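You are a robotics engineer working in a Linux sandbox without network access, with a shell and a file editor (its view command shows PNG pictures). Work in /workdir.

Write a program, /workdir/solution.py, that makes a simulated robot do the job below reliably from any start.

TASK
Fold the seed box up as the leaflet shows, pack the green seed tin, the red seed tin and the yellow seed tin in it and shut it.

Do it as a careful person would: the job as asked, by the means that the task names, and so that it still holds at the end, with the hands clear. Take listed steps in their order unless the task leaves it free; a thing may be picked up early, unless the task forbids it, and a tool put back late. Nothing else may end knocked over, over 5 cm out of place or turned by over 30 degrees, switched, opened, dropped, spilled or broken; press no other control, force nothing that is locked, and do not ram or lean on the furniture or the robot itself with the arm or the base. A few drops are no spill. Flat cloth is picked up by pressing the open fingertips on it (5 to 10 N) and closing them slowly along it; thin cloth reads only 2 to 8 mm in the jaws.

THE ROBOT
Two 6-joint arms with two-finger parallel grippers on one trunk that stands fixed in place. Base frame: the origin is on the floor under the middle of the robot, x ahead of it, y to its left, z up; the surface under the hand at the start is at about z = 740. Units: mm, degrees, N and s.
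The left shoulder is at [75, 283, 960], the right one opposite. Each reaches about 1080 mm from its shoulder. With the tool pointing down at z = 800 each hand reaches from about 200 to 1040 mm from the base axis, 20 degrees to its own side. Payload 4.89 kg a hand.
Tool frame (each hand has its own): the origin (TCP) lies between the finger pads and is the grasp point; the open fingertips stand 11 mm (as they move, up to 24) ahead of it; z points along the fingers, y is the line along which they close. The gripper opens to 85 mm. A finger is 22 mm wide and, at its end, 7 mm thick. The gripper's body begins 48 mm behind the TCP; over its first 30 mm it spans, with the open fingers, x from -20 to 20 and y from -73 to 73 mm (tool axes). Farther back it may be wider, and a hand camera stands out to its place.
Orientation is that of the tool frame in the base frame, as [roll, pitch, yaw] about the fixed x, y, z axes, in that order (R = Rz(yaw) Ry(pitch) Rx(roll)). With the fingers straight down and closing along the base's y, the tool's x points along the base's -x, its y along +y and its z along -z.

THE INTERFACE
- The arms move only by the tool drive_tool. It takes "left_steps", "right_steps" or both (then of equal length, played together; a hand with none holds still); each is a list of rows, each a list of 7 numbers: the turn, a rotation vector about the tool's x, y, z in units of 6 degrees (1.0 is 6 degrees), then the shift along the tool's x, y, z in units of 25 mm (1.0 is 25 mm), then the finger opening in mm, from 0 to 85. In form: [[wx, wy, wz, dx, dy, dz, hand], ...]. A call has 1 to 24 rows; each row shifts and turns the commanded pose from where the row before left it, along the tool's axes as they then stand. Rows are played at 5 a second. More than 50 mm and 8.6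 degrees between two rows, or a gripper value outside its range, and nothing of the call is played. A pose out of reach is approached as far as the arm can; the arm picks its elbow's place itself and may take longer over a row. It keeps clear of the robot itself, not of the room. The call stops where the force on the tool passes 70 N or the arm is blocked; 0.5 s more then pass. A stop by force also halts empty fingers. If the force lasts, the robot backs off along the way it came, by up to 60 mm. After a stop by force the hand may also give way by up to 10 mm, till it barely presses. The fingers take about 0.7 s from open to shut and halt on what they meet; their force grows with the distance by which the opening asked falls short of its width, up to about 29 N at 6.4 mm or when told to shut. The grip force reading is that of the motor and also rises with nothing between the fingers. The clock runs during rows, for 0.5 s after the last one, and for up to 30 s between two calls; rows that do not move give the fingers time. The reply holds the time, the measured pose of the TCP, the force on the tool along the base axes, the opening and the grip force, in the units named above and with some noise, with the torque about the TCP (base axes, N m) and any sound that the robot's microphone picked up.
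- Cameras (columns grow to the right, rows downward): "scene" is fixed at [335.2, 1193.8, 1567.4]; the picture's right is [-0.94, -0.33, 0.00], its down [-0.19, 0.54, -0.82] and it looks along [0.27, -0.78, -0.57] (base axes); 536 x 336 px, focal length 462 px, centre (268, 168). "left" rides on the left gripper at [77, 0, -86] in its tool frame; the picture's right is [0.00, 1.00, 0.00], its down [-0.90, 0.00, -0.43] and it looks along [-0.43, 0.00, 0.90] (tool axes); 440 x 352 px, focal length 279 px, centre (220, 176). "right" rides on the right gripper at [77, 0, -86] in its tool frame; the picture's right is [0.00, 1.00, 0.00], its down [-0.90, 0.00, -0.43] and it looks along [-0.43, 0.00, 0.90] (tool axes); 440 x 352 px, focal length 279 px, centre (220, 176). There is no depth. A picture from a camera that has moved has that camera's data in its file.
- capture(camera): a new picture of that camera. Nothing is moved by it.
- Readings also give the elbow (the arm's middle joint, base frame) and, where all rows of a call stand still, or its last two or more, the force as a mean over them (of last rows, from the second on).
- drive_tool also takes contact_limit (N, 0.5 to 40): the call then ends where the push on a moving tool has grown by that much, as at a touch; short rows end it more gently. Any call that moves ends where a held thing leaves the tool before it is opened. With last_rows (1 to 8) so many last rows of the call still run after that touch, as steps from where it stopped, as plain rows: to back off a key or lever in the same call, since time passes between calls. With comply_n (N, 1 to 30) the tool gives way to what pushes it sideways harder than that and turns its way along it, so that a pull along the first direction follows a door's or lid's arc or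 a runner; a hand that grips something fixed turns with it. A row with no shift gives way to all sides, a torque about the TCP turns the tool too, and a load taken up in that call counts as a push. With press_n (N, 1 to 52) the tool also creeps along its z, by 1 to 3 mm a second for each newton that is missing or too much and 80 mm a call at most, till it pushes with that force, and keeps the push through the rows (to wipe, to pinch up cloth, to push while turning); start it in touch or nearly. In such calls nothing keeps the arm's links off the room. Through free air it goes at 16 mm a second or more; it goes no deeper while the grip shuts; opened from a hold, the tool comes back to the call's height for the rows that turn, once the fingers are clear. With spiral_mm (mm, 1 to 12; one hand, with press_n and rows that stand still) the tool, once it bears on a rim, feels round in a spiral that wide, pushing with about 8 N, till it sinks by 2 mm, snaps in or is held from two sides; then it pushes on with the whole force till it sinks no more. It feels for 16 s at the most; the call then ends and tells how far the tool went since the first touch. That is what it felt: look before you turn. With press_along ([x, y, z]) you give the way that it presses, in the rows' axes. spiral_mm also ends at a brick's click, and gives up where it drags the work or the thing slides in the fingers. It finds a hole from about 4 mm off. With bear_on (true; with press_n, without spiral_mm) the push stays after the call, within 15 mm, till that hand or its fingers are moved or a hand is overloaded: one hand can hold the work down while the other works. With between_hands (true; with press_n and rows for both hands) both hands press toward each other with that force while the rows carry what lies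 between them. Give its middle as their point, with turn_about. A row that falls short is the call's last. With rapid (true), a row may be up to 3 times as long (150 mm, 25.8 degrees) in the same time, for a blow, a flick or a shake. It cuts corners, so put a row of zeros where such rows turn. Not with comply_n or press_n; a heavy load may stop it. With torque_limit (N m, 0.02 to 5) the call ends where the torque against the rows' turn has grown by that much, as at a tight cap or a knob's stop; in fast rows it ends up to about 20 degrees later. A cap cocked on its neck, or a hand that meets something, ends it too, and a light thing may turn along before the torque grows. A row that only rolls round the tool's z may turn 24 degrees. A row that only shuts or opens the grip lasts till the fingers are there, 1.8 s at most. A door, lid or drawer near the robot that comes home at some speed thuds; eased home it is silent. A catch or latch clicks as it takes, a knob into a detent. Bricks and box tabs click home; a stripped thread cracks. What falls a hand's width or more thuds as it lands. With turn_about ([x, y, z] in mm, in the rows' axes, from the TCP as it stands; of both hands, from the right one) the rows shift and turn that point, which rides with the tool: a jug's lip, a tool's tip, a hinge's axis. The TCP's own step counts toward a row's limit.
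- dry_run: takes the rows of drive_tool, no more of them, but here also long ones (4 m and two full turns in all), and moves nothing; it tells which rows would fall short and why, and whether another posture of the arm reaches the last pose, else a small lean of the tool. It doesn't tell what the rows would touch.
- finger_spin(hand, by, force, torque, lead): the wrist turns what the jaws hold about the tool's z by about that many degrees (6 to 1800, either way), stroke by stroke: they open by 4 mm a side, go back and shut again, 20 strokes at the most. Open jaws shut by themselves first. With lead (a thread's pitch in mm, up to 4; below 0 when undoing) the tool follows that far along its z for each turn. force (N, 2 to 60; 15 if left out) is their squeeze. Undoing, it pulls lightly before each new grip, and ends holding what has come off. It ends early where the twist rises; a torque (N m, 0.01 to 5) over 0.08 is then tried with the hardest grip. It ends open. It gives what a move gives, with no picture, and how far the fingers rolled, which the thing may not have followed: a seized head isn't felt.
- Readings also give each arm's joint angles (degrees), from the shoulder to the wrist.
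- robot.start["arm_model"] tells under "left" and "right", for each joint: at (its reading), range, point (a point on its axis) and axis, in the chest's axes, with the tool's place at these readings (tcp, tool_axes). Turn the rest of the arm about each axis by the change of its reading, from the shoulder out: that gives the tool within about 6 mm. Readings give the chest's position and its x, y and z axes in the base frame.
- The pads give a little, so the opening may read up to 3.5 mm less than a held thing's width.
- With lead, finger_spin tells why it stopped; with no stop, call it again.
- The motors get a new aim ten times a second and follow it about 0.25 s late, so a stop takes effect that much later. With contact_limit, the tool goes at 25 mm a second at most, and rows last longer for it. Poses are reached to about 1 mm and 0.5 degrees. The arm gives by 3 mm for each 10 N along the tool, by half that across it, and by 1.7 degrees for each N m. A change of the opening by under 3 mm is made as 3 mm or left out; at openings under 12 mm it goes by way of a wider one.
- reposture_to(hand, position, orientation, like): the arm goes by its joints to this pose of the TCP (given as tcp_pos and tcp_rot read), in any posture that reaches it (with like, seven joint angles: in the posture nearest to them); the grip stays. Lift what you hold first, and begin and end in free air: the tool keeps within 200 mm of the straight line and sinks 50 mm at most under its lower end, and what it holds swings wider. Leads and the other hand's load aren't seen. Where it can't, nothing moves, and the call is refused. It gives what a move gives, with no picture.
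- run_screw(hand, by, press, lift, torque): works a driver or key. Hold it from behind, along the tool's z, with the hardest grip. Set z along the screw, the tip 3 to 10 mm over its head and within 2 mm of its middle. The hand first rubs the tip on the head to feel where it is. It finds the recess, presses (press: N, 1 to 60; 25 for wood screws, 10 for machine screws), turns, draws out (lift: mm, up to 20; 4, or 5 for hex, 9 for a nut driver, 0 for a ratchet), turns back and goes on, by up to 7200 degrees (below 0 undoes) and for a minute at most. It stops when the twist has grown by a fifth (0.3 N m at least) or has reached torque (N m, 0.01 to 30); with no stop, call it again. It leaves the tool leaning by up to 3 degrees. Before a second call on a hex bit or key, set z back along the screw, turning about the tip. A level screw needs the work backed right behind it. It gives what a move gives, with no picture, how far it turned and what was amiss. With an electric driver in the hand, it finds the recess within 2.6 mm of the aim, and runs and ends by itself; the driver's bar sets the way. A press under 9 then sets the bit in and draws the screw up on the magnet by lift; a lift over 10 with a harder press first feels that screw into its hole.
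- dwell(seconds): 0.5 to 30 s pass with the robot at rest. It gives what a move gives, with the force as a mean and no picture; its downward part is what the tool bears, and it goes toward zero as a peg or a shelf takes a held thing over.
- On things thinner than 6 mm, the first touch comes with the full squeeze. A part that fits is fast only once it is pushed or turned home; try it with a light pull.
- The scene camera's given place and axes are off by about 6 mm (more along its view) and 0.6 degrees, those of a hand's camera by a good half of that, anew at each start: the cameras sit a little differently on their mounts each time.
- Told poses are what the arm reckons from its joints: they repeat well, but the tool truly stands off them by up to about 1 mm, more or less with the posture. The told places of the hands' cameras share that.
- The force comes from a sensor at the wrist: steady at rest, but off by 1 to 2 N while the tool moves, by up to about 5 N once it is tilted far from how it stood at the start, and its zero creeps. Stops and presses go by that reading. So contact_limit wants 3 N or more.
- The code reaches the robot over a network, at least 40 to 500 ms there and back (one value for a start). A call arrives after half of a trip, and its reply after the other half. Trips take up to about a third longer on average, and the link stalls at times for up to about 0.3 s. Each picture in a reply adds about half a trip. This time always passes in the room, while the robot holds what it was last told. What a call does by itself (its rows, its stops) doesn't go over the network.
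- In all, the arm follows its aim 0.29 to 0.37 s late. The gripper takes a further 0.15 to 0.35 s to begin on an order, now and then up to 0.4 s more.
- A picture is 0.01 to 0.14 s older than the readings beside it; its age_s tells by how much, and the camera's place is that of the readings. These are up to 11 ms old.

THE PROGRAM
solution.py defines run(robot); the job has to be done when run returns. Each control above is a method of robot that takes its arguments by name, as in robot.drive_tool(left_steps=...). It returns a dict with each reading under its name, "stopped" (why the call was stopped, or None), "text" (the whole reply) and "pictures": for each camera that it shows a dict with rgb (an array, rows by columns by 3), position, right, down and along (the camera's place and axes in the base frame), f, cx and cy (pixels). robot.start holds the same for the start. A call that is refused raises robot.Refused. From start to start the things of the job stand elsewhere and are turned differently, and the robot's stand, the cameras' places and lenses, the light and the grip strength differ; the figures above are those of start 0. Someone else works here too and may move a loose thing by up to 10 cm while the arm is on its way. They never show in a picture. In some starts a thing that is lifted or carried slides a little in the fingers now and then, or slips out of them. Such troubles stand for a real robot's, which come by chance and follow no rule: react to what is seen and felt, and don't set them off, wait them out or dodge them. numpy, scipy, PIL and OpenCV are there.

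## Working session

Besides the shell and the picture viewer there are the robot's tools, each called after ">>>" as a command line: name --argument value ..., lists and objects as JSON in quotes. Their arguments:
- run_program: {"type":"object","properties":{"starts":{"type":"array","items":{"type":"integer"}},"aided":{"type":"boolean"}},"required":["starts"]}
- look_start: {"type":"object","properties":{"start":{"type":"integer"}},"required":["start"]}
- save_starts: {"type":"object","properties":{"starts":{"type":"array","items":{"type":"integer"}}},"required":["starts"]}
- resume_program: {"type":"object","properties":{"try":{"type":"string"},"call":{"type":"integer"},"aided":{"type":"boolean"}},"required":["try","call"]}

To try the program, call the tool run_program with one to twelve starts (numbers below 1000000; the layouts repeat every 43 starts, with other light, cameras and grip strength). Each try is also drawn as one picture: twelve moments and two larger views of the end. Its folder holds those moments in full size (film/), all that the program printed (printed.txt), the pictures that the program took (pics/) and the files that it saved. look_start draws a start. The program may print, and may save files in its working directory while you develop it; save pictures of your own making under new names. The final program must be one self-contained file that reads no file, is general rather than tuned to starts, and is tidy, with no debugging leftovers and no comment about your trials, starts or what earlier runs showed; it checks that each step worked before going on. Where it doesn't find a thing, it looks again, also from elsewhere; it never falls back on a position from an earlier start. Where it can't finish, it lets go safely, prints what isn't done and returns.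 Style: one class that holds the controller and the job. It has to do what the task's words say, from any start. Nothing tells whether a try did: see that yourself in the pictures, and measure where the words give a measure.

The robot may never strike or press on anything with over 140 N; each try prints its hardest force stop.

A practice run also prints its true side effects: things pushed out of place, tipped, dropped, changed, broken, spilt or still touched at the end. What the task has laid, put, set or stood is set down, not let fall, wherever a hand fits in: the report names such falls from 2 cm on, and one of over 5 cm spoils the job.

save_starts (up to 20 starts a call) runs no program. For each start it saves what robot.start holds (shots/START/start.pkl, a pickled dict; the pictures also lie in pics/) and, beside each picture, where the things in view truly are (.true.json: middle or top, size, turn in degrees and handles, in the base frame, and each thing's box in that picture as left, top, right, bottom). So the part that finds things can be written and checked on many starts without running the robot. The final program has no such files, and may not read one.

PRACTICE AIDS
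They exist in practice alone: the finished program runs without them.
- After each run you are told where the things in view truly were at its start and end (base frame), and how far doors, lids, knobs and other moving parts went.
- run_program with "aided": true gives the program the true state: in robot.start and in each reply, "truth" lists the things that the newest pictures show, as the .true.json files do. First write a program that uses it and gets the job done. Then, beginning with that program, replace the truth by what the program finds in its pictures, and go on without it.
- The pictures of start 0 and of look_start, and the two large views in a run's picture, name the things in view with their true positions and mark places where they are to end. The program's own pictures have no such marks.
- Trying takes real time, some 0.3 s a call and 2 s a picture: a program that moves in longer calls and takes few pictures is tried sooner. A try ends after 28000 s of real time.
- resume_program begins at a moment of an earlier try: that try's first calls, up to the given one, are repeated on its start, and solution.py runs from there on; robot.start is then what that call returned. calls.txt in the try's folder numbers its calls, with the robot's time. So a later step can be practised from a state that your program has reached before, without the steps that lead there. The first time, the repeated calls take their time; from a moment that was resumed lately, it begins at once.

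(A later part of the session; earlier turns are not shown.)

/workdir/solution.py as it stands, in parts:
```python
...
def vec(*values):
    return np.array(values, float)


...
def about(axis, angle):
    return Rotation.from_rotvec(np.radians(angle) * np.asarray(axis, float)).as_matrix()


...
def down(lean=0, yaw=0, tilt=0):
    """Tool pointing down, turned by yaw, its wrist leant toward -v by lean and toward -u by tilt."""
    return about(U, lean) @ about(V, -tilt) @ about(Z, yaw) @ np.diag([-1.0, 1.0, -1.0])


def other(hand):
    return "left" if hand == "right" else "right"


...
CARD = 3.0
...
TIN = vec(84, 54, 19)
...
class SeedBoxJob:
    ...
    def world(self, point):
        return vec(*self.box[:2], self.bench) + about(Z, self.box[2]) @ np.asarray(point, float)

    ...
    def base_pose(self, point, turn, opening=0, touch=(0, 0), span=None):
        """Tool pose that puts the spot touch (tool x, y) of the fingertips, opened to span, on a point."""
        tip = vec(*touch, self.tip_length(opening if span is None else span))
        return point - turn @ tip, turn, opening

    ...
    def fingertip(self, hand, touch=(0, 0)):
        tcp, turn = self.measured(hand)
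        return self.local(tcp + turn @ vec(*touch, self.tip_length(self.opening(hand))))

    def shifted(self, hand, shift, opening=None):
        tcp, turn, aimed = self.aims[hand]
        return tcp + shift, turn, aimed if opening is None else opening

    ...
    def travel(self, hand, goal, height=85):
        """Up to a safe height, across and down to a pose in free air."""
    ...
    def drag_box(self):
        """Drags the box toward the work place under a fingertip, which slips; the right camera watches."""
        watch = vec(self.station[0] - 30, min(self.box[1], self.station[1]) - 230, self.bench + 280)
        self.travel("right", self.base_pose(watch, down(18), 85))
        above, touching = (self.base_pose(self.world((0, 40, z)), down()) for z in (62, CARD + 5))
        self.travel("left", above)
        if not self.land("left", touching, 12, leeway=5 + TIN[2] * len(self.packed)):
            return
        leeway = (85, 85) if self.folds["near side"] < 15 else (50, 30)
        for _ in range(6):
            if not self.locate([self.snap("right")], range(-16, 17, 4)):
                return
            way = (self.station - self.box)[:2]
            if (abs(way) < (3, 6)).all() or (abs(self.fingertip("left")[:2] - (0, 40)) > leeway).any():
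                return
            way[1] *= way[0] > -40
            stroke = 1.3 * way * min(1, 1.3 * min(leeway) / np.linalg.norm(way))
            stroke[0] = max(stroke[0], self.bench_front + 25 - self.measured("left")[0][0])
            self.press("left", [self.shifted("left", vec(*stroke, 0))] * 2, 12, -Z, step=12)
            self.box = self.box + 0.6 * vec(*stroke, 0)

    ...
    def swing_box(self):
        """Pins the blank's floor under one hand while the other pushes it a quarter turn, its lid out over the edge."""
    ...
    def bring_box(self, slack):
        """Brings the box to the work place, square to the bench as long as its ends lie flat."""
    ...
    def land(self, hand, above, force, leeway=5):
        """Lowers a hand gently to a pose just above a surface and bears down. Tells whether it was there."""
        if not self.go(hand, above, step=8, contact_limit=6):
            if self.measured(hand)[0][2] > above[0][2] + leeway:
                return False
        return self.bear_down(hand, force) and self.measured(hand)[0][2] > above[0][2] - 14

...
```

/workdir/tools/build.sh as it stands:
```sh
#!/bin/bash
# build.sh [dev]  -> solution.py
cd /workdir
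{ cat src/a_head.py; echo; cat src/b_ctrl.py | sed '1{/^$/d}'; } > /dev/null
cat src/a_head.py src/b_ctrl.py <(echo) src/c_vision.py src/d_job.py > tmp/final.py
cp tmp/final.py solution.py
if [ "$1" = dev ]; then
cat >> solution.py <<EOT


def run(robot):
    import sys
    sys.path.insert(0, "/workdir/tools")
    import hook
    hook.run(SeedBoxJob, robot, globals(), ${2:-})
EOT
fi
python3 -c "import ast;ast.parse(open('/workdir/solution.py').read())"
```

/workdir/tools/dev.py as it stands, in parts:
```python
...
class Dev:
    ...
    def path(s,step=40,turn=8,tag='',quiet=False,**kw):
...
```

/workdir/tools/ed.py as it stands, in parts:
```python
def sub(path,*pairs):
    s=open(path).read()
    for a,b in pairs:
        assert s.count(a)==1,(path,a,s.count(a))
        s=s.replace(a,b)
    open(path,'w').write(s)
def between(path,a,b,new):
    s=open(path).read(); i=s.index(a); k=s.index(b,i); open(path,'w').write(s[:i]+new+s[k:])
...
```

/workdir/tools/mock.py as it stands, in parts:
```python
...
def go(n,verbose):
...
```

```bash
cd /workdir && cat > tmp/p63b.py <<'EOF'
import sys; sys.path.insert(0,'/workdir/tools')
from ed import *
between(D, "    def swing_box(self):", "    def bring_box(self, slack):", '''    def swing_box(self):
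        """Pins the blank's floor under one hand while the other pushes it a quarter turn, its lid out over the edge."""
        if self.box[2] > 105:
            hand, spot, outward, goal, turn, touch = "left", vec(103, -180, 0), U, 90, down(), (0, 0)
        else:
            hand, spot, outward, goal, turn, touch = "right", vec(-122, -153, 0), -V, 0, down(tilt=20), (11, 0)
        middle, holder, leaning = self.world((0, 0, 0)), other(hand), down(30 if hand == "left" else -30)

        def beside(angle, gap=0, height=0):
            return self.base_pose(middle + about(Z, angle) @ (spot + gap * outward) + height * Z, turn, touch=touch)

        self.travel(hand, beside(self.box[2], 14, 12))
        self.travel(holder, self.base_pose(middle + 60 * Z, leaning))
        pinned = self.land(holder, self.base_pose(middle + (CARD + 5) * Z, leaning), 8)
        if pinned and self.go(hand, beside(self.box[2], 14), step=4, contact_limit=6):
            self.go(hand, *(beside(a) for a in np.linspace(self.box[2], goal, 22)), beside(goal, 14))
            self.box[2] = goal
        self.travel(hand, self.shifted(hand, 85 * Z))

''')
EOF
cat tools/ed.py; python3 tmp/p63b.py && tools/build.sh && grep -n "def swing_box" -A26 solution.py | tail -8; python3 tools/mock.py 2 39 82 125 2>&1 | grep "bring_box\|front \|slide\|Stop\|The box" | cut -c1-200; for s in 5 18 7 11 12 13 17; do (python3 tools/mock.py 2 $s 2>&1 | grep "bring_box\|Stop\|The box" | sed "s/^/$s /" | cut -c1-120) & done; wait
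```

```text
def sub(path,*pairs):
    s=open(path).read()
    for a,b in pairs:
        assert s.count(a)==1,(path,a,s.count(a))
        s=s.replace(a,b)
    open(path,'w').write(s)
def between(path,a,b,new):
    s=open(path).read(); i=s.index(a); k=s.index(b,i); open(path,'w').write(s[:i]+new+s[k:])
A,B,C,D=('/workdir/src/'+x+'.py' for x in('a_head','b_ctrl','c_vision','d_job'))
742-    def bring_box(self, slack):
743-        """Brings the box to the work place, square to the bench as long as its ends lie flat."""
744-        for _ in range(10):
745-            off = abs(self.box - self.station) / (6, 12, 2)
746-            askew = off[2] > slack and self.folds["front wall"] < 15
747-            if off[:2].max() <= slack and not askew:
748-                return
749-            self.clear_tins()
   slide green [ 656 -170] -> [ 653 -245]
   slide yellow [1010  -29] -> [821 -29]
The box is folded, packed and shut.
39 front 550 station [660. 195.   0.] calls 274 pics 48 t 704 {'survey': 1, 'set_out': 126, 'fold_sides': 66, 'fold_ears': 103, 'fold_front': 96, 'fold_back_wall': 30, 'fold_lid_flaps': 130, 'pack': 8
    look_at_tin<slide_tin {'gap': 316, 'ml': 179, 'mr': 97, 'low': 86, 'jl': 40, 'jr': 31}
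    slide_tin<clear_tins {'gap': 318, 'ml': 270, 'mr': 268, 'low': 162, 'jl': -4, 'jr': -18}
    drag_box<bring_box {'gap': 61, 'ml': 246, 'mr': 208, 'low': 162, 'jl': -16, 'jr': 17}
    look<bring_box {'gap': 52, 'ml': 155, 'mr': 153, 'low': 153, 'jl': -16, 'jr': 34}
    swing_box<bring_box {'gap': 64, 'ml': 128, 'mr': 71, 'low': 153, 'jl': 12, 'jr': 35}
    raise_front_wall<fold_front {'gap': 98, 'ml': 326, 'mr': 175, 'low': 162, 'jl': 6, 'jr': -74}
    slide_tin<pack_next {'gap': 446, 'ml': 179, 'mr': 59, 'low': 83, 'jl': 40, 'jr': -6}
   slide yellow [860 -29] -> [721 -29]
The box is folded, packed and shut.
82 front 450 station [560. 260.   0.] calls 266 pics 45 t 687 {'survey': 2, 'set_out': 109, 'fold_sides': 66, 'fold_ears': 103, 'fold_front': 96, 'fold_back_wall': 30, 'fold_lid_flaps': 130, 'pack': 8
    drag_box<bring_box {'gap': 96, 'ml': 270, 'mr': 254, 'low': 162, 'jl': -6, 'jr': 26}
    look<bring_box {'gap': 87, 'ml': 258, 'mr': 181, 'low': 153, 'jl': 14, 'jr': 44}
    swing_box<bring_box {'gap': 64, 'ml': 231, 'mr': 108, 'low': 153, 'jl': 22, 'jr': 45}
    raise_front_wall<fold_front {'gap': 97, 'ml': 430, 'mr': 210, 'low': 162, 'jl': 16, 'jr': -65}
    look_at_tin<slide_tin {'gap': 244, 'ml': 222, 'mr': 122, 'low': 100, 'jl': 51, 'jr': 39}
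    slide_tin<pack_next {'gap': 456, 'ml': 222, 'mr': 192, 'low': 98, 'jl': 51, 'jr': -7}
   slide red [ 896 -215] -> [ 897 -329]
   slide green [ 756 -170] -> [ 753 -353]
   slide yellow [1060  -29] -> [ 885 -125]
The box is folded, packed and shut.
125 front 650 station [760.  85.   0.] calls 287 pics 53 t 737 {'survey': 1, 'set_out': 161, 'fold_sides': 65, 'fold_ears': 103, 'fold_front': 96, 'fold_back_wall': 30, 'fold_lid_flaps': 130, 'pack': 
    look_at_tin<slide_tin {'gap': 332, 'ml': 134, 'mr': 77, 'low': 86, 'jl': 27, 'jr': -25}
    slide_tin<clear_tins {'gap': 334, 'ml': 270, 'mr': 121, 'low': 162, 'jl': -4, 'jr': -25}
    drag_box<bring_box {'gap': 17, 'ml': 105, 'mr': 142, 'low': 162, 'jl': -24, 'jr': 13}
    look<bring_box {'gap': 7, 'ml': 40, 'mr': 124, 'low': 153, 'jl': -24, 'jr': 22}
    swing_box<bring_box {'gap': 65, 'ml': 13, 'mr': 33, 'low': 153, 'jl': -6, 'jr': 22}
    raise_front_wall<fold_front {'gap': 98, 'ml': 207, 'mr': 145, 'low': 162, 'jl': -3, 'jr': -85}
    slide_tin<pack_next {'gap': 437, 'ml': 134, 'mr': 12, 'low': 84, 'jl': 27, 'jr': -9}
17 The box is folded, packed and shut.
17     drag_box<bring_box {'gap': 169, 'ml': 270, 'mr': 251, 'low': 162, 'jl': -10, 'jr': 25}
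17     look<bring_box {'gap': 176, 'ml': 352, 'mr': 251, 'low': 162, 'jl': -24, 'jr': 25}
17     turn_box<bring_box {'gap': 242, 'ml': 374, 'mr': 308, 'low': 162, 'jl': -24, 'jr': 11}
7 The box is folded, packed and shut.
7     drag_box<bring_box {'gap': 172, 'ml': 153, 'mr': 208, 'low': 162, 'jl': -11, 'jr': 17}
7     look<bring_box {'gap': 167, 'ml': 254, 'mr': 208, 'low': 162, 'jl': 19, 'jr': 17}
7     turn_box<bring_box {'gap': 292, 'ml': 277, 'mr': 231, 'low': 162, 'jl': 19, 'jr': 10}
5 The box is folded, packed and shut.
5     drag_box<bring_box {'gap': 169, 'ml': 111, 'mr': 132, 'low': 162, 'jl': -14, 'jr': -6}
5     look<bring_box {'gap': 160, 'ml': 161, 'mr': 160, 'low': 162, 'jl': -14, 'jr': 6}
5     turn_box<bring_box {'gap': 244, 'ml': 180, 'mr': 160, 'low': 162, 'jl': -25, 'jr': 4}
18 The box is folded, packed and shut.
18     drag_box<bring_box {'gap': 112, 'ml': 117, 'mr': 160, 'low': 162, 'jl': -17, 'jr': -8}
18     look<bring_box {'gap': 83, 'ml': 103, 'mr': 160, 'low': 162, 'jl': -29, 'jr': 6}
18     turn_box<bring_box {'gap': 80, 'ml': 107, 'mr': 160, 'low': 162, 'jl': -29, 'jr': 4}
11 The box is folded, packed and shut.
11     drag_box<bring_box {'gap': 166, 'ml': 66, 'mr': 186, 'low': 162, 'jl': -22, 'jr': 11}
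11     look<bring_box {'gap': 167, 'ml': 214, 'mr': 186, 'low': 162, 'jl': 12, 'jr': 11}
11     turn_box<bring_box {'gap': 295, 'ml': 237, 'mr': 202, 'low': 162, 'jl': -24, 'jr': 4}
12 The box is folded, packed and shut.
12     drag_box<bring_box {'gap': 149, 'ml': 194, 'mr': 210, 'low': 162, 'jl': -8, 'jr': 17}
12     look<bring_box {'gap': 141, 'ml': 249, 'mr': 210, 'low': 162, 'jl': -26, 'jr': 17}
12     turn_box<bring_box {'gap': 185, 'ml': 265, 'mr': 184, 'low': 162, 'jl': -26, 'jr': 13}
13 The box is folded, packed and shut.
13     drag_box<bring_box {'gap': 128, 'ml': 153, 'mr': 155, 'low': 162, 'jl': -11, 'jr': 17}
13     look<bring_box {'gap': 118, 'ml': 248, 'mr': 210, 'low': 162, 'jl': -27, 'jr': 17}
13     turn_box<bring_box {'gap': 159, 'ml': 255, 'mr': 179, 'low': 162, 'jl': -27, 'jr': 24}
```

```bash
cd /workdir && cat > tmp/p63c.py <<'EOF'
import sys; sys.path.insert(0,'/workdir/tools')
from ed import *
sub(D,
("""        above, touching = (self.base_pose(self.world((0, 40, z)), down()) for z in (62, CARD + 5))
        self.travel("left", above)
        if not self.land("left", touching, 12, leeway=5 + TIN[2] * len(self.packed)):
            return
""", """        spot = about(Z, -self.box[2]) @ (40 * V)
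        above, touching = (self.base_pose(self.world(spot + z * Z), down()) for z in (62, CARD + 5))
        self.travel("left", above)
        if not self.land("left", touching, 12, leeway=5 + TIN[2] * len(self.packed)):
            return
"""),
("""(abs(self.fingertip("left")[:2] - (0, 40)) > leeway).any()""", """(abs(self.fingertip("left") - spot)[:2] > leeway).any()"""))
EOF
python3 tmp/p63c.py && tools/build.sh && python3 tools/mock.py 2 39 125 2>&1 | grep "bring_box\|Stop\|The box" | cut -c1-200; tools/build.sh dev 'stop="fold_sides"'; tail -8 solution.py
```

```text
The box is folded, packed and shut.
    drag_box<bring_box {'gap': 139, 'ml': 258, 'mr': 208, 'low': 162, 'jl': -8, 'jr': 17}
    look<bring_box {'gap': 87, 'ml': 155, 'mr': 153, 'low': 153, 'jl': -8, 'jr': 34}
    swing_box<bring_box {'gap': 64, 'ml': 128, 'mr': 71, 'low': 153, 'jl': 12, 'jr': 35}
The box is folded, packed and shut.
    drag_box<bring_box {'gap': 93, 'ml': 156, 'mr': 142, 'low': 162, 'jl': -19, 'jr': 13}
    look<bring_box {'gap': 85, 'ml': 40, 'mr': 124, 'low': 153, 'jl': -19, 'jr': 22}
    swing_box<bring_box {'gap': 65, 'ml': 13, 'mr': 33, 'low': 153, 'jl': -6, 'jr': 22}
    SeedBoxJob(robot).run()


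def run(robot):
    import sys
    sys.path.insert(0, "/workdir/tools")
    import hook
    hook.run(SeedBoxJob, robot, globals(), stop="fold_sides")
```

>>> run_program --starts '[39,82]' --aided true

```text
start 39: the program ran to its end; ended at 103 s after 64 calls; force stops 2, the hardest at 70 N; side effects: none; picture: runs/064_start39/film.png
truly, at the start (base frame, mm): seed box middle [706.0, 259.0, 741.0], turned 169.0 degrees; seed tin middle [656.0, -170.0, 749.0], turned -167.0 degrees; seed box inside top [706.0, 257.0, 743.0], turned 169.0 degrees; seed tin middle [796.0, -215.0, 749.0], turned 179.0 degrees; seed tin middle [1010.0, -29.0, 749.0], turned 27.0 degrees; seed box right side middle [586.0, 281.0, 741.0], turned to 0.0 degrees (shut 90.0, open 0.0); seed box right back ear middle [565.0, 166.0, 741.0], turned to 0.0 degrees (shut 90.0, open 0.0); seed box right front ear middle [608.0, 397.0, 741.0], turned to -0.0 degrees (shut 90.0, open 0.0); seed box back wall middle [684.0, 143.0, 741.0], turned to -0.0 degrees (shut 90.0, open 0.0); seed box front wall middle [728.0, 374.0, 741.0], turned to -0.0 degrees (shut 90.0, open 0.0); seed box right lid wing middle [553.0, 51.0, 741.0], turned to 0.0 degrees (shut 90.0, open 0.0); seed box lid flap middle [644.0, -72.0, 741.0], turned to 0.0 degrees (shut 90.0, open 0.0); seed box wall top middle [733.0, 402.0, 741.0], turned to -0.0 degrees (shut 90.0, open 0.0); seed box inner wall middle [738.0, 430.0, 741.0], turned to -0.0 degrees (shut 90.0, open 0.0); seed box lid middle [664.0, 33.0, 741.0], turned to 0.0 degrees (shut 90.0, open 0.0); seed box left side middle [826.0, 236.0, 741.0], turned to 0.0 degrees (shut 90.0, open 0.0)
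truly, at the end (base frame, mm): seed box middle [675.0, 192.0, 741.0], turned 154.0 degrees; seed tin middle [662.0, -235.0, 749.0], turned -167.0 degrees; seed box inside top [674.0, 190.0, 743.0], turned 154.0 degrees; seed tin middle [796.0, -215.0, 749.0], turned 179.0 degrees; seed tin middle [1010.0, -29.0, 749.0], turned 27.0 degrees; seed box back wall middle [623.0, 86.0, 741.0], turned to -0.0 degrees (shut 90.0, open 0.0); seed box right side middle [565.0, 245.0, 742.0], turned to 0.2 degrees (shut 90.0, open 0.0); seed box left side middle [784.0, 138.0, 742.0], turned to 0.3 degrees (shut 90.0, open 0.0); seed box right back ear middle [514.0, 141.0, 742.0], turned to 0.3 degrees (shut 90.0, open 0.0); seed box left back ear middle [733.0, 33.0, 742.0], turned to 0.3 degrees (shut 90.0, open 0.0); seed box front wall middle [726.0, 297.0, 742.0], turned to 0.0 degrees (shut 90.0, open 0.0); seed box wall top middle [739.0, 323.0, 742.0], turned to -0.2 degrees (shut 90.0, open 0.0); seed box lid middle [573.0, -14.0, 741.0], turned to 0.0 degrees (shut 90.0, open 0.0); seed box right front ear middle [617.0, 351.0, 742.0], turned to 0.0 degrees (shut 90.0, open 0.0); seed box left front ear middle [836.0, 243.0, 742.0], turned to 0.0 degrees (shut 90.0, open 0.0); seed box inner wall middle [752.0, 348.0, 742.0], turned to 0.1 degrees (shut 90.0, open 0.0)
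truly, parts that move: seed box right side turns from 90 (shut) to 0 (open) degrees: 0 at the start, 0 to 0.2 on the way, 0.2 at the end; seed box right back ear turns from 90 (shut) to 0 (open) degrees: 0 at the start, 0 to 0.3 on the way, 0.3 at the end; seed box right front ear turns from 90 (shut) to 0 (open) degrees: -0 at the start, -0 to -0 on the way, 0 at the end; seed box back wall turns from 90 (shut) to 0 (open) degrees: -0 at the start, -0 to -0 on the way, -0 at the end; seed box front wall turns from 90 (shut) to 0 (open) degrees: -0 at the start, -0 to 0.4 on the way, 0 at the end; seed box right lid wing turns from 90 (shut) to 0 (open) degrees: 0 at the start, 0 to 0 on the way, 0 at the end; seed box lid flap turns from 90 (shut) to 0 (open) degrees: 0 at the start, 0 to 0 on the way, 0 at the end; seed box wall top turns from 90 (shut) to 0 (open) degrees: -0 at the start, -0.2 to 1.3 on the way, -0.2 at the end
survey ok: call 3, 2s, real 6s
32 blocked calibrate() stopped in row 6 (left hand): the force on the tool passed i
42 blocked calibrate() stopped in row 12 (left hand): the force on the tool passed 
Stopped: the box can't be made out. Not done: setting the blank out, folding the sides, folding the ears, folding the front wall, raising the back wall, folding the lid's wings and flap, packing the tins, shutting the lid.
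BW=-0 FW=0 IW=0 LBE=0 LFE=0 LS=0 L=0 RBE=0 RFE=0 RS=0 WT=-0

start 82: the program ran to its end; ended at 80 s after 44 calls; force stops 0; side effects: none; picture: runs/064_start82/film.png
truly, at the start (base frame, mm): seed box middle [706.0, 259.0, 741.0], turned 169.0 degrees; seed tin middle [656.0, -170.0, 749.0], turned -167.0 degrees; seed box inside top [706.0, 257.0, 743.0], turned 169.0 degrees; seed tin middle [796.0, -215.0, 749.0], turned 179.0 degrees; seed tin middle [1010.0, -29.0, 749.0], turned 27.0 degrees; seed box right side middle [586.0, 281.0, 741.0], turned to 0.0 degrees (shut 90.0, open 0.0); seed box right front ear middle [608.0, 397.0, 741.0], turned to -0.0 degrees (shut 90.0, open 0.0); seed box right back ear middle [565.0, 166.0, 741.0], turned to 0.0 degrees (shut 90.0, open 0.0); seed box front wall middle [728.0, 374.0, 741.0], turned to -0.0 degrees (shut 90.0, open 0.0); seed box lid flap middle [644.0, -72.0, 741.0], turned to 0.0 degrees (shut 90.0, open 0.0); seed box wall top middle [733.0, 402.0, 741.0], turned to -0.0 degrees (shut 90.0, open 0.0); seed box back wall middle [684.0, 143.0, 741.0], turned to -0.0 degrees (shut 90.0, open 0.0); seed box inner wall middle [738.0, 430.0, 741.0], turned to -0.0 degrees (shut 90.0, open 0.0); seed box right lid wing middle [553.0, 51.0, 741.0], turned to 0.0 degrees (shut 90.0, open 0.0); seed box left side middle [826.0, 236.0, 741.0], turned to 0.0 degrees (shut 90.0, open 0.0); seed box left lid wing middle [773.0, 9.0, 741.0], turned to 0.0 degrees (shut 90.0, open 0.0)
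truly, at the end (base frame, mm): seed box middle [670.0, 196.0, 741.0], turned 160.0 degrees; seed tin middle [661.0, -240.0, 749.0], turned -167.0 degrees; seed box inside top [669.0, 195.0, 743.0], turned 160.0 degrees; seed tin middle [1010.0, -29.0, 749.0], turned 27.0 degrees; seed box back wall middle [631.0, 86.0, 742.0], turned to 0.0 degrees (shut 90.0, open 0.0); seed box left side middle [785.0, 155.0, 742.0], turned to 0.1 degrees (shut 90.0, open 0.0); seed box left back ear middle [746.0, 45.0, 742.0], turned to 0.2 degrees (shut 90.0, open 0.0); seed box right side middle [555.0, 237.0, 742.0], turned to 0.3 degrees (shut 90.0, open 0.0); seed box right back ear middle [516.0, 127.0, 742.0], turned to 0.5 degrees (shut 90.0, open 0.0); seed box front wall middle [709.0, 307.0, 742.0], turned to 0.1 degrees (shut 90.0, open 0.0); seed box lid middle [593.0, -20.0, 742.0], turned to -0.0 degrees (shut 90.0, open 0.0); seed box wall top middle [719.0, 334.0, 742.0], turned to -0.3 degrees (shut 90.0, open 0.0); seed box left front ear middle [824.0, 266.0, 742.0], turned to 0.1 degrees (shut 90.0, open 0.0); seed box right front ear middle [594.0, 348.0, 742.0], turned to 0.0 degrees (shut 90.0, open 0.0); seed box left lid wing middle [697.0, -60.0, 742.0], turned to 0.1 degrees (shut 90.0, open 0.0); seed box right lid wing middle [486.0, 15.0, 742.0], turned to 0.1 degrees (shut 90.0, open 0.0)
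truly, parts that move: seed box right side turns from 90 (shut) to 0 (open) degrees: 0 at the start, 0 to 0.3 on the way, 0.3 at the end; seed box right front ear turns from 90 (shut) to 0 (open) degrees: -0 at the start, -0 to -0 on the way, 0 at the end; seed box right back ear turns from 90 (shut) to 0 (open) degrees: 0 at the start, 0 to 0.6 on the way, 0.5 at the end; seed box front wall turns from 90 (shut) to 0 (open) degrees: -0 at the start, -0 to 0.1 on the way, 0.1 at the end; seed box lid flap turns from 90 (shut) to 0 (open) degrees: 0 at the start, 0 to 0 on the way, 0 at the end; seed box wall top turns from 90 (shut) to 0 (open) degrees: -0 at the start, -0.3 to -0 on the way, -0.3 at the end; seed box back wall turns from 90 (shut) to 0 (open) degrees: -0 at the start, -0 to -0 on the way, 0 at the end; seed box inner wall turns from 90 (shut) to 0 (open) degrees: -0 at the start, -0 to 0.3 on the way, 0.3 at the end
survey ok: call 3, 2s, real 7s
Stopped: the box can't be made out. Not done: setting the blank out, folding the sides, folding the ears, folding the front wall, raising the back wall, folding the lid's wings and flap, packing the tins, shutting the lid.
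BW=0 FW=0 LBE=0 LFE=0 LLW=0 LS=0 L=-0 RBE=0 RFE=0 RS=0 WT=-0
```

```bash
cd /workdir && cat runs/064_start39/log.txt | grep -v "CAP\|tin .*whole" | cut -c1-220 | sed -n 14,100p
```

```text
14 22 travel<drag_box |l10 (7.9,-39.6,61.7) w0.0 
15 25 land<drag_box conta=6 |l7 (7.2,-39.1,7.9) w0.0 
16 27 press<bear_down press=12 |l6 (7.7,-38.9,2.6) w0.0 e(-0.2,-0.4,-3.5) F(0.1,-0.4,12.5) 
      fit (702,261,169) m160 s0.99 err(-3.7,2.1,0.0)
18 29 press<drag_box press=12 |l7 (70.6,-28.2,2.7) w0.0 e(2.7,-0.4,6.3) F(4.6,-0.2,10.2)  BOX(668.4,260.2,172.3)
      fit (664,262,172) m143 s1.00 err(-3.9,2.2,0.1)
20 32 press<drag_box press=12 |l8 (36.4,46.1,2.6) w0.0 e(1.6,0.8,5.3) F(-0.6,4.3,11.1)  BOX(662.5,214.3,173.3)
      fit (658,216,173) m131 s0.98 err(-4.1,2.1,0.2)
22 33 press<drag_box press=12 |l3 (40.7,20.5,2.6) w0.0 e(2.0,1.2,5.9) F(0.4,5.5,13.6)  BOX(659.0,201.9,173.6)
      fit (655,204,174) m136 s0.99 err(-3.7,2.1,0.2)
24 35 release<travel |l3 (37.9,10.4,17.9) w0.0 e(0.1,-0.9,1.6) 
25 37 travel<look |l8 (51.7,-105,225) w85.2 
      fit (656,204,174) m84 s1.00 err(-3.1,2.4,0.3)
27 40 travel<swing_box |l8 (117,-179,11.6) w0.0 
28 42 travel<swing_box |r10 (0.5,-0.2,60.0) w0.0 
29 45 land<swing_box conta=6 |r7 (-0.7,0.2,8.1) w0.0 
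30 47 press<bear_down press=8 |r6 (-0.3,0.6,3.6) w0.0 e(0.4,-0.4,-2.5) F(-1.4,0.1,8.9) 
31 48 swing_box<bring_box conta=6 |l3 (117,-180,0.7) w0.0 |r F(-1.3,0.3,9.1) 
32 50 swing_box<bring_box |l23 (63.9,-198,3.0) w0.0 e(-222,86.8,3.0) F(-1.6,-0.9,3.2) >> 'stopped in row 6 (left hand): the force ['stopped in row 6 (left hand): the force on the tool passed its limit at 70 N (the readin
33 52 let_go<set_out |l3 (63.9,-198,3.0) w10.0 
34 53 let_go<set_out |l2 (63.7,-198,71.9) w10.0 
35 55 let_go<set_out |r3 (-1.0,1.7,4.9) w10.4 F(-1.5,-0.2,3.7) 
36 56 let_go<set_out |r2 (-4.2,36.2,63.4) w10.0 
## 36 calibrate real 98s
37 58 travel<swing_box |l6 (117,-179,11.5) w0.0 
38 59 travel<swing_box |r4 (-0.5,-0.2,58.9) w0.0 
39 62 land<swing_box conta=6 |r7 (0.2,-0.6,9.1) w0.0 
40 64 press<bear_down press=8 |r6 (1.1,0.0,4.0) w0.0 e(-0.9,0.3,-2.1) F(-1.1,0.8,7.6) 
41 65 swing_box<bring_box conta=6 |l3 (117,-180,0.4) w0.0 |r F(-1.5,0.7,7.8) 
42 68 swing_box<bring_box |l23 (-19.7,-207,0.1) w0.0 e(-138,86.5,0.1) >> 'stopped in row 12 (left hand): the forc ['stopped in row 12 (left hand): the force on the tool passed its limit at 70 N (the readings are from aft
43 70 let_go<set_out |l3 (-19.7,-207,0.2) w9.6  BOX(665.7,197.5,165.8)
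44 71 let_go<set_out |l2 (-20.0,-208,69.6) w10.0 
45 72 let_go<set_out |r3 (0.1,1.3,4.8) w10.4 F(-1.5,-0.4,3.9)  BOX(665.6,196.5,165.8)
46 74 let_go<set_out |r2 (-2.8,36.3,64.0) w10.0 
## 46 calibrate real 123s
47 76 travel<swing_box |l8 (117,-180,11.4) w0.0 
48 78 travel<swing_box |r4 (-0.3,-0.0,59.7) w0.0 
49 80 land<swing_box conta=6 |r7 (-0.2,-0.2,7.4) w0.0 
50 82 press<bear_down press=8 |r6 (0.3,0.2,3.9) w0.0 e(-0.1,-0.0,-2.2) F(-1.3,1.6,7.8) 
51 84 swing_box<bring_box conta=6 |l3 (117,-181,0.5) w0.0 |r F(-1.4,1.5,8.0) 
52 89 swing_box<bring_box |l23 (-167,-133,2.9) w0.0 e(0.1,-2.5,2.9) F(-0.1,-3.4,5.7) |r F(-0.2,-0.6,8.2)  BOX(674.7,191.4,153.8)
53 90 travel<swing_box |l4 (117,-179,86.7) w0.0 e(-0.9,-0.4,1.7) |r F(-0.1,-1.3,8.1) 
54 93 travel<look |l8 (109,39.0,225) w85.2 |r F(-0.5,-1.4,8.6) 
      fit (656,219,89.8) m8 s0.12 err(-19.1,27.2,-63.9)
      fit (650,214,122) m12 s0.16 err(-24.3,22.4,-31.9)
56 94 travel<look |l4 (130,70.3,300) w85.2 |r F(-0.3,-1.5,8.7) 
      fit (655,221,89.4) m7 s0.10 err(-19.4,29.3,-64.4)
      fit (650,214,122) m17 s0.23 err(-24.5,22.7,-32.1)
58 96 travel<look |l4 (171,-10.1,260) w85.2 |r F(-0.9,-0.8,8.5) 
      fit (647,226,88.5) m12 s0.14 err(-27.8,34.4,-65.3)
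      fit (651,214,122) m11 s0.13 err(-23.4,22.4,-31.8)
60 98 let_go |l3 (171,-10.0,260) w85.2 |r F(-0.2,-1.3,8.6) 
61 99 let_go |l2 (171,-10.1,330) w85.2 |r F(-0.3,-1.1,8.2) 
62 100 release<let_go |r3 (0.6,-0.5,17.7) w0.0 
63 102 let_go |r3 (0.7,-0.5,17.6) w10.0 
64 103 let_go |r2 (-34.5,-1.0,77.5) w10.0 
```

```bash
cd /workdir && cat runs/064_start82/log.txt | grep -v "CAP\|tin .*whole" | cut -c1-220 | sed -n 22,100p
```

```text
22 39 press<drag_box press=12 |l3 (40.0,24.5,2.2) w0.0 e(1.0,1.3,7.3) F(0.6,4.6,9.3)  BOX(657.7,198.8,173.4)
      fit (659,199,174) m133 s0.99 err(1.0,-0.2,0.4)
24 41 release<travel |l3 (36.5,11.6,18.7) w0.0 
25 44 travel<look |l8 (52.7,-106,225) w85.2 
      fit (658,197,174) m79 s1.00 err(0.3,-2.1,0.6)
27 47 travel<swing_box |l7 (117,-179,11.9) w0.0 
28 50 travel<swing_box |r10 (-0.8,-0.7,60.8) w0.0 
29 53 land<swing_box conta=6 |r7 (0.1,-0.4,8.0) w0.0 
30 55 press<bear_down press=8 |r6 (0.8,0.1,3.5) w0.0 e(-0.7,0.1,-2.7) F(-0.1,4.6,8.5) 
31 57 swing_box<bring_box conta=6 |l3 (117,-181,-0.5) w0.0 |r F(0.3,4.7,7.0) 
32 62 swing_box<bring_box |l23 (-167,-135,-0.8) w0.0 |r F(-1.9,-1.7,7.8)  BOX(669.8,196.0,160.5)
33 64 travel<swing_box |l4 (117,-180,84.9) w0.0 |r F(0.2,-0.5,9.0) 
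34 67 travel<look |l8 (110,40.3,224) w85.2 |r F(0.0,-0.4,9.2) 
      fit (658,214,86.3) m11 s0.16 err(-12.1,17.6,-74.1)
      fit (639,224,124) m13 s0.17 err(-30.6,27.7,-36.7)
36 69 travel<look |l4 (130,70.2,300) w85.2 |r F(1.0,-0.6,7.2) 
      fit (657,218,85.6) m14 s0.20 err(-13.3,21.8,-74.8)
      fit (644,220,125) m16 s0.22 err(-25.9,23.4,-35.3)
38 72 travel<look |l4 (170,-10.2,260) w85.2 |r F(0.5,0.0,7.2) 
      fit (654,220,84.7) m20 s0.23 err(-15.5,23.7,-75.7)
      fit (647,217,126) m16 s0.19 err(-22.9,20.5,-34.9)
40 74 let_go |l3 (170,-10.0,260) w85.2 |r F(0.0,-0.6,7.4) 
41 75 let_go |l2 (170,-10.5,331) w85.2 |r F(1.1,-0.6,7.1) 
42 76 release<let_go |r3 (0.2,-0.1,17.3) w0.0 
43 78 let_go |r3 (0.4,0.0,17.2) w10.0 
44 80 let_go |r2 (-34.6,-0.5,77.6) w10.0 
```

```bash
cd /workdir; ls; ls bak | tail -20; wc -l src/*.py; cat tools/build.sh; diff -r bak/src_062 src
```

```text
bak
exp
pics
runs
shots
solution.py
src
start0
tmp
tools
final_035.py
final_036.py
solution_061.py
src_036
src_052
src_058
src_060
src_062
src_before_patch
  101 src/a_head.py
  227 src/b_ctrl.py
  280 src/c_vision.py
  820 src/d_job.py
 1428 total
#!/bin/bash
# build.sh [dev]  -> solution.py
cd /workdir
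{ cat src/a_head.py; echo; cat src/b_ctrl.py | sed '1{/^$/d}'; } > /dev/null
cat src/a_head.py src/b_ctrl.py <(echo) src/c_vision.py src/d_job.py > tmp/final.py
cp tmp/final.py solution.py
if [ "$1" = dev ]; then
cat >> solution.py <<EOT


def run(robot):
    import sys
    sys.path.insert(0, "/workdir/tools")
    import hook
    hook.run(SeedBoxJob, robot, globals(), ${2:-})
EOT
fi
python3 -c "import ast;ast.parse(open('/workdir/solution.py').read())"
diff -r bak/src_062/d_job.py src/d_job.py
27c27
<         return self.pose((u, v, height), down(), 85)
---
>         return self.base_pose(self.world((0, 0, 0)) + (u, v, height), down(), 85)
66c66
<             self.box = self.search_box(views, range(-180, 180, 4), 300)
---
>             self.box = self.search_box(views, range(-100, 260, 4), 300)
85,86c85,88
<         self.travel("left", self.pose((0, 40, 62), down()))
<         if not self.land("left", self.pose((0, 40, CARD + 5), down()), 12, leeway=5 + TIN[2] * len(self.packed)):
---
>         spot = about(Z, -self.box[2]) @ (40 * V)
>         above, touching = (self.base_pose(self.world(spot + z * Z), down()) for z in (62, CARD + 5))
>         self.travel("left", above)
>         if not self.land("left", touching, 12, leeway=5 + TIN[2] * len(self.packed)):
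93c95
<             if (abs(way) < (3, 6)).all() or (abs(self.fingertip("left")[:2] - (0, 40)) > leeway).any():
---
>             if (abs(way) < (3, 6)).all() or (abs(self.fingertip("left") - spot)[:2] > leeway).any():
112a115,133
>     def swing_box(self):
>         """Pins the blank's floor under one hand while the other pushes it a quarter turn, its lid out over the edge."""
>         if self.box[2] > 105:
>             hand, spot, outward, goal, turn, touch = "left", vec(103, -180, 0), U, 90, down(), (0, 0)
>         else:
>             hand, spot, outward, goal, turn, touch = "right", vec(-122, -153, 0), -V, 0, down(tilt=20), (11, 0)
>         middle, holder, leaning = self.world((0, 0, 0)), other(hand), down(30 if hand == "left" else -30)
> 
>         def beside(angle, gap=0, height=0):
>             return self.base_pose(middle + about(Z, angle) @ (spot + gap * outward) + height * Z, turn, touch=touch)
> 
>         self.travel(hand, beside(self.box[2], 14, 12))
>         self.travel(holder, self.base_pose(middle + 60 * Z, leaning))
>         pinned = self.land(holder, self.base_pose(middle + (CARD + 5) * Z, leaning), 8)
>         if pinned and self.go(hand, beside(self.box[2], 14), step=4, contact_limit=6):
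>             self.go(hand, *(beside(a) for a in np.linspace(self.box[2], goal, 22)), beside(goal, 14))
>             self.box[2] = goal
>         self.travel(hand, self.shifted(hand, 85 * Z))
> 
121c142,144
<             if askew and off[:2].max() < 4:
---
>             if askew and self.box[2] > 45 and off[:2].max() < 2:
>                 self.swing_box()
>             elif askew and self.box[2] <= 45 and off[:2].max() < 4:
158c181
<         self.repeat("the cameras' views of the blank don't agree", self.calibrate)
---
>         self.repeat("the blank could not be set out and measured", self.calibrate)
192a216
>         way += [self.footprint(self.station + angle * Z) for angle in np.arange(self.box[2], 45, -15)]
```

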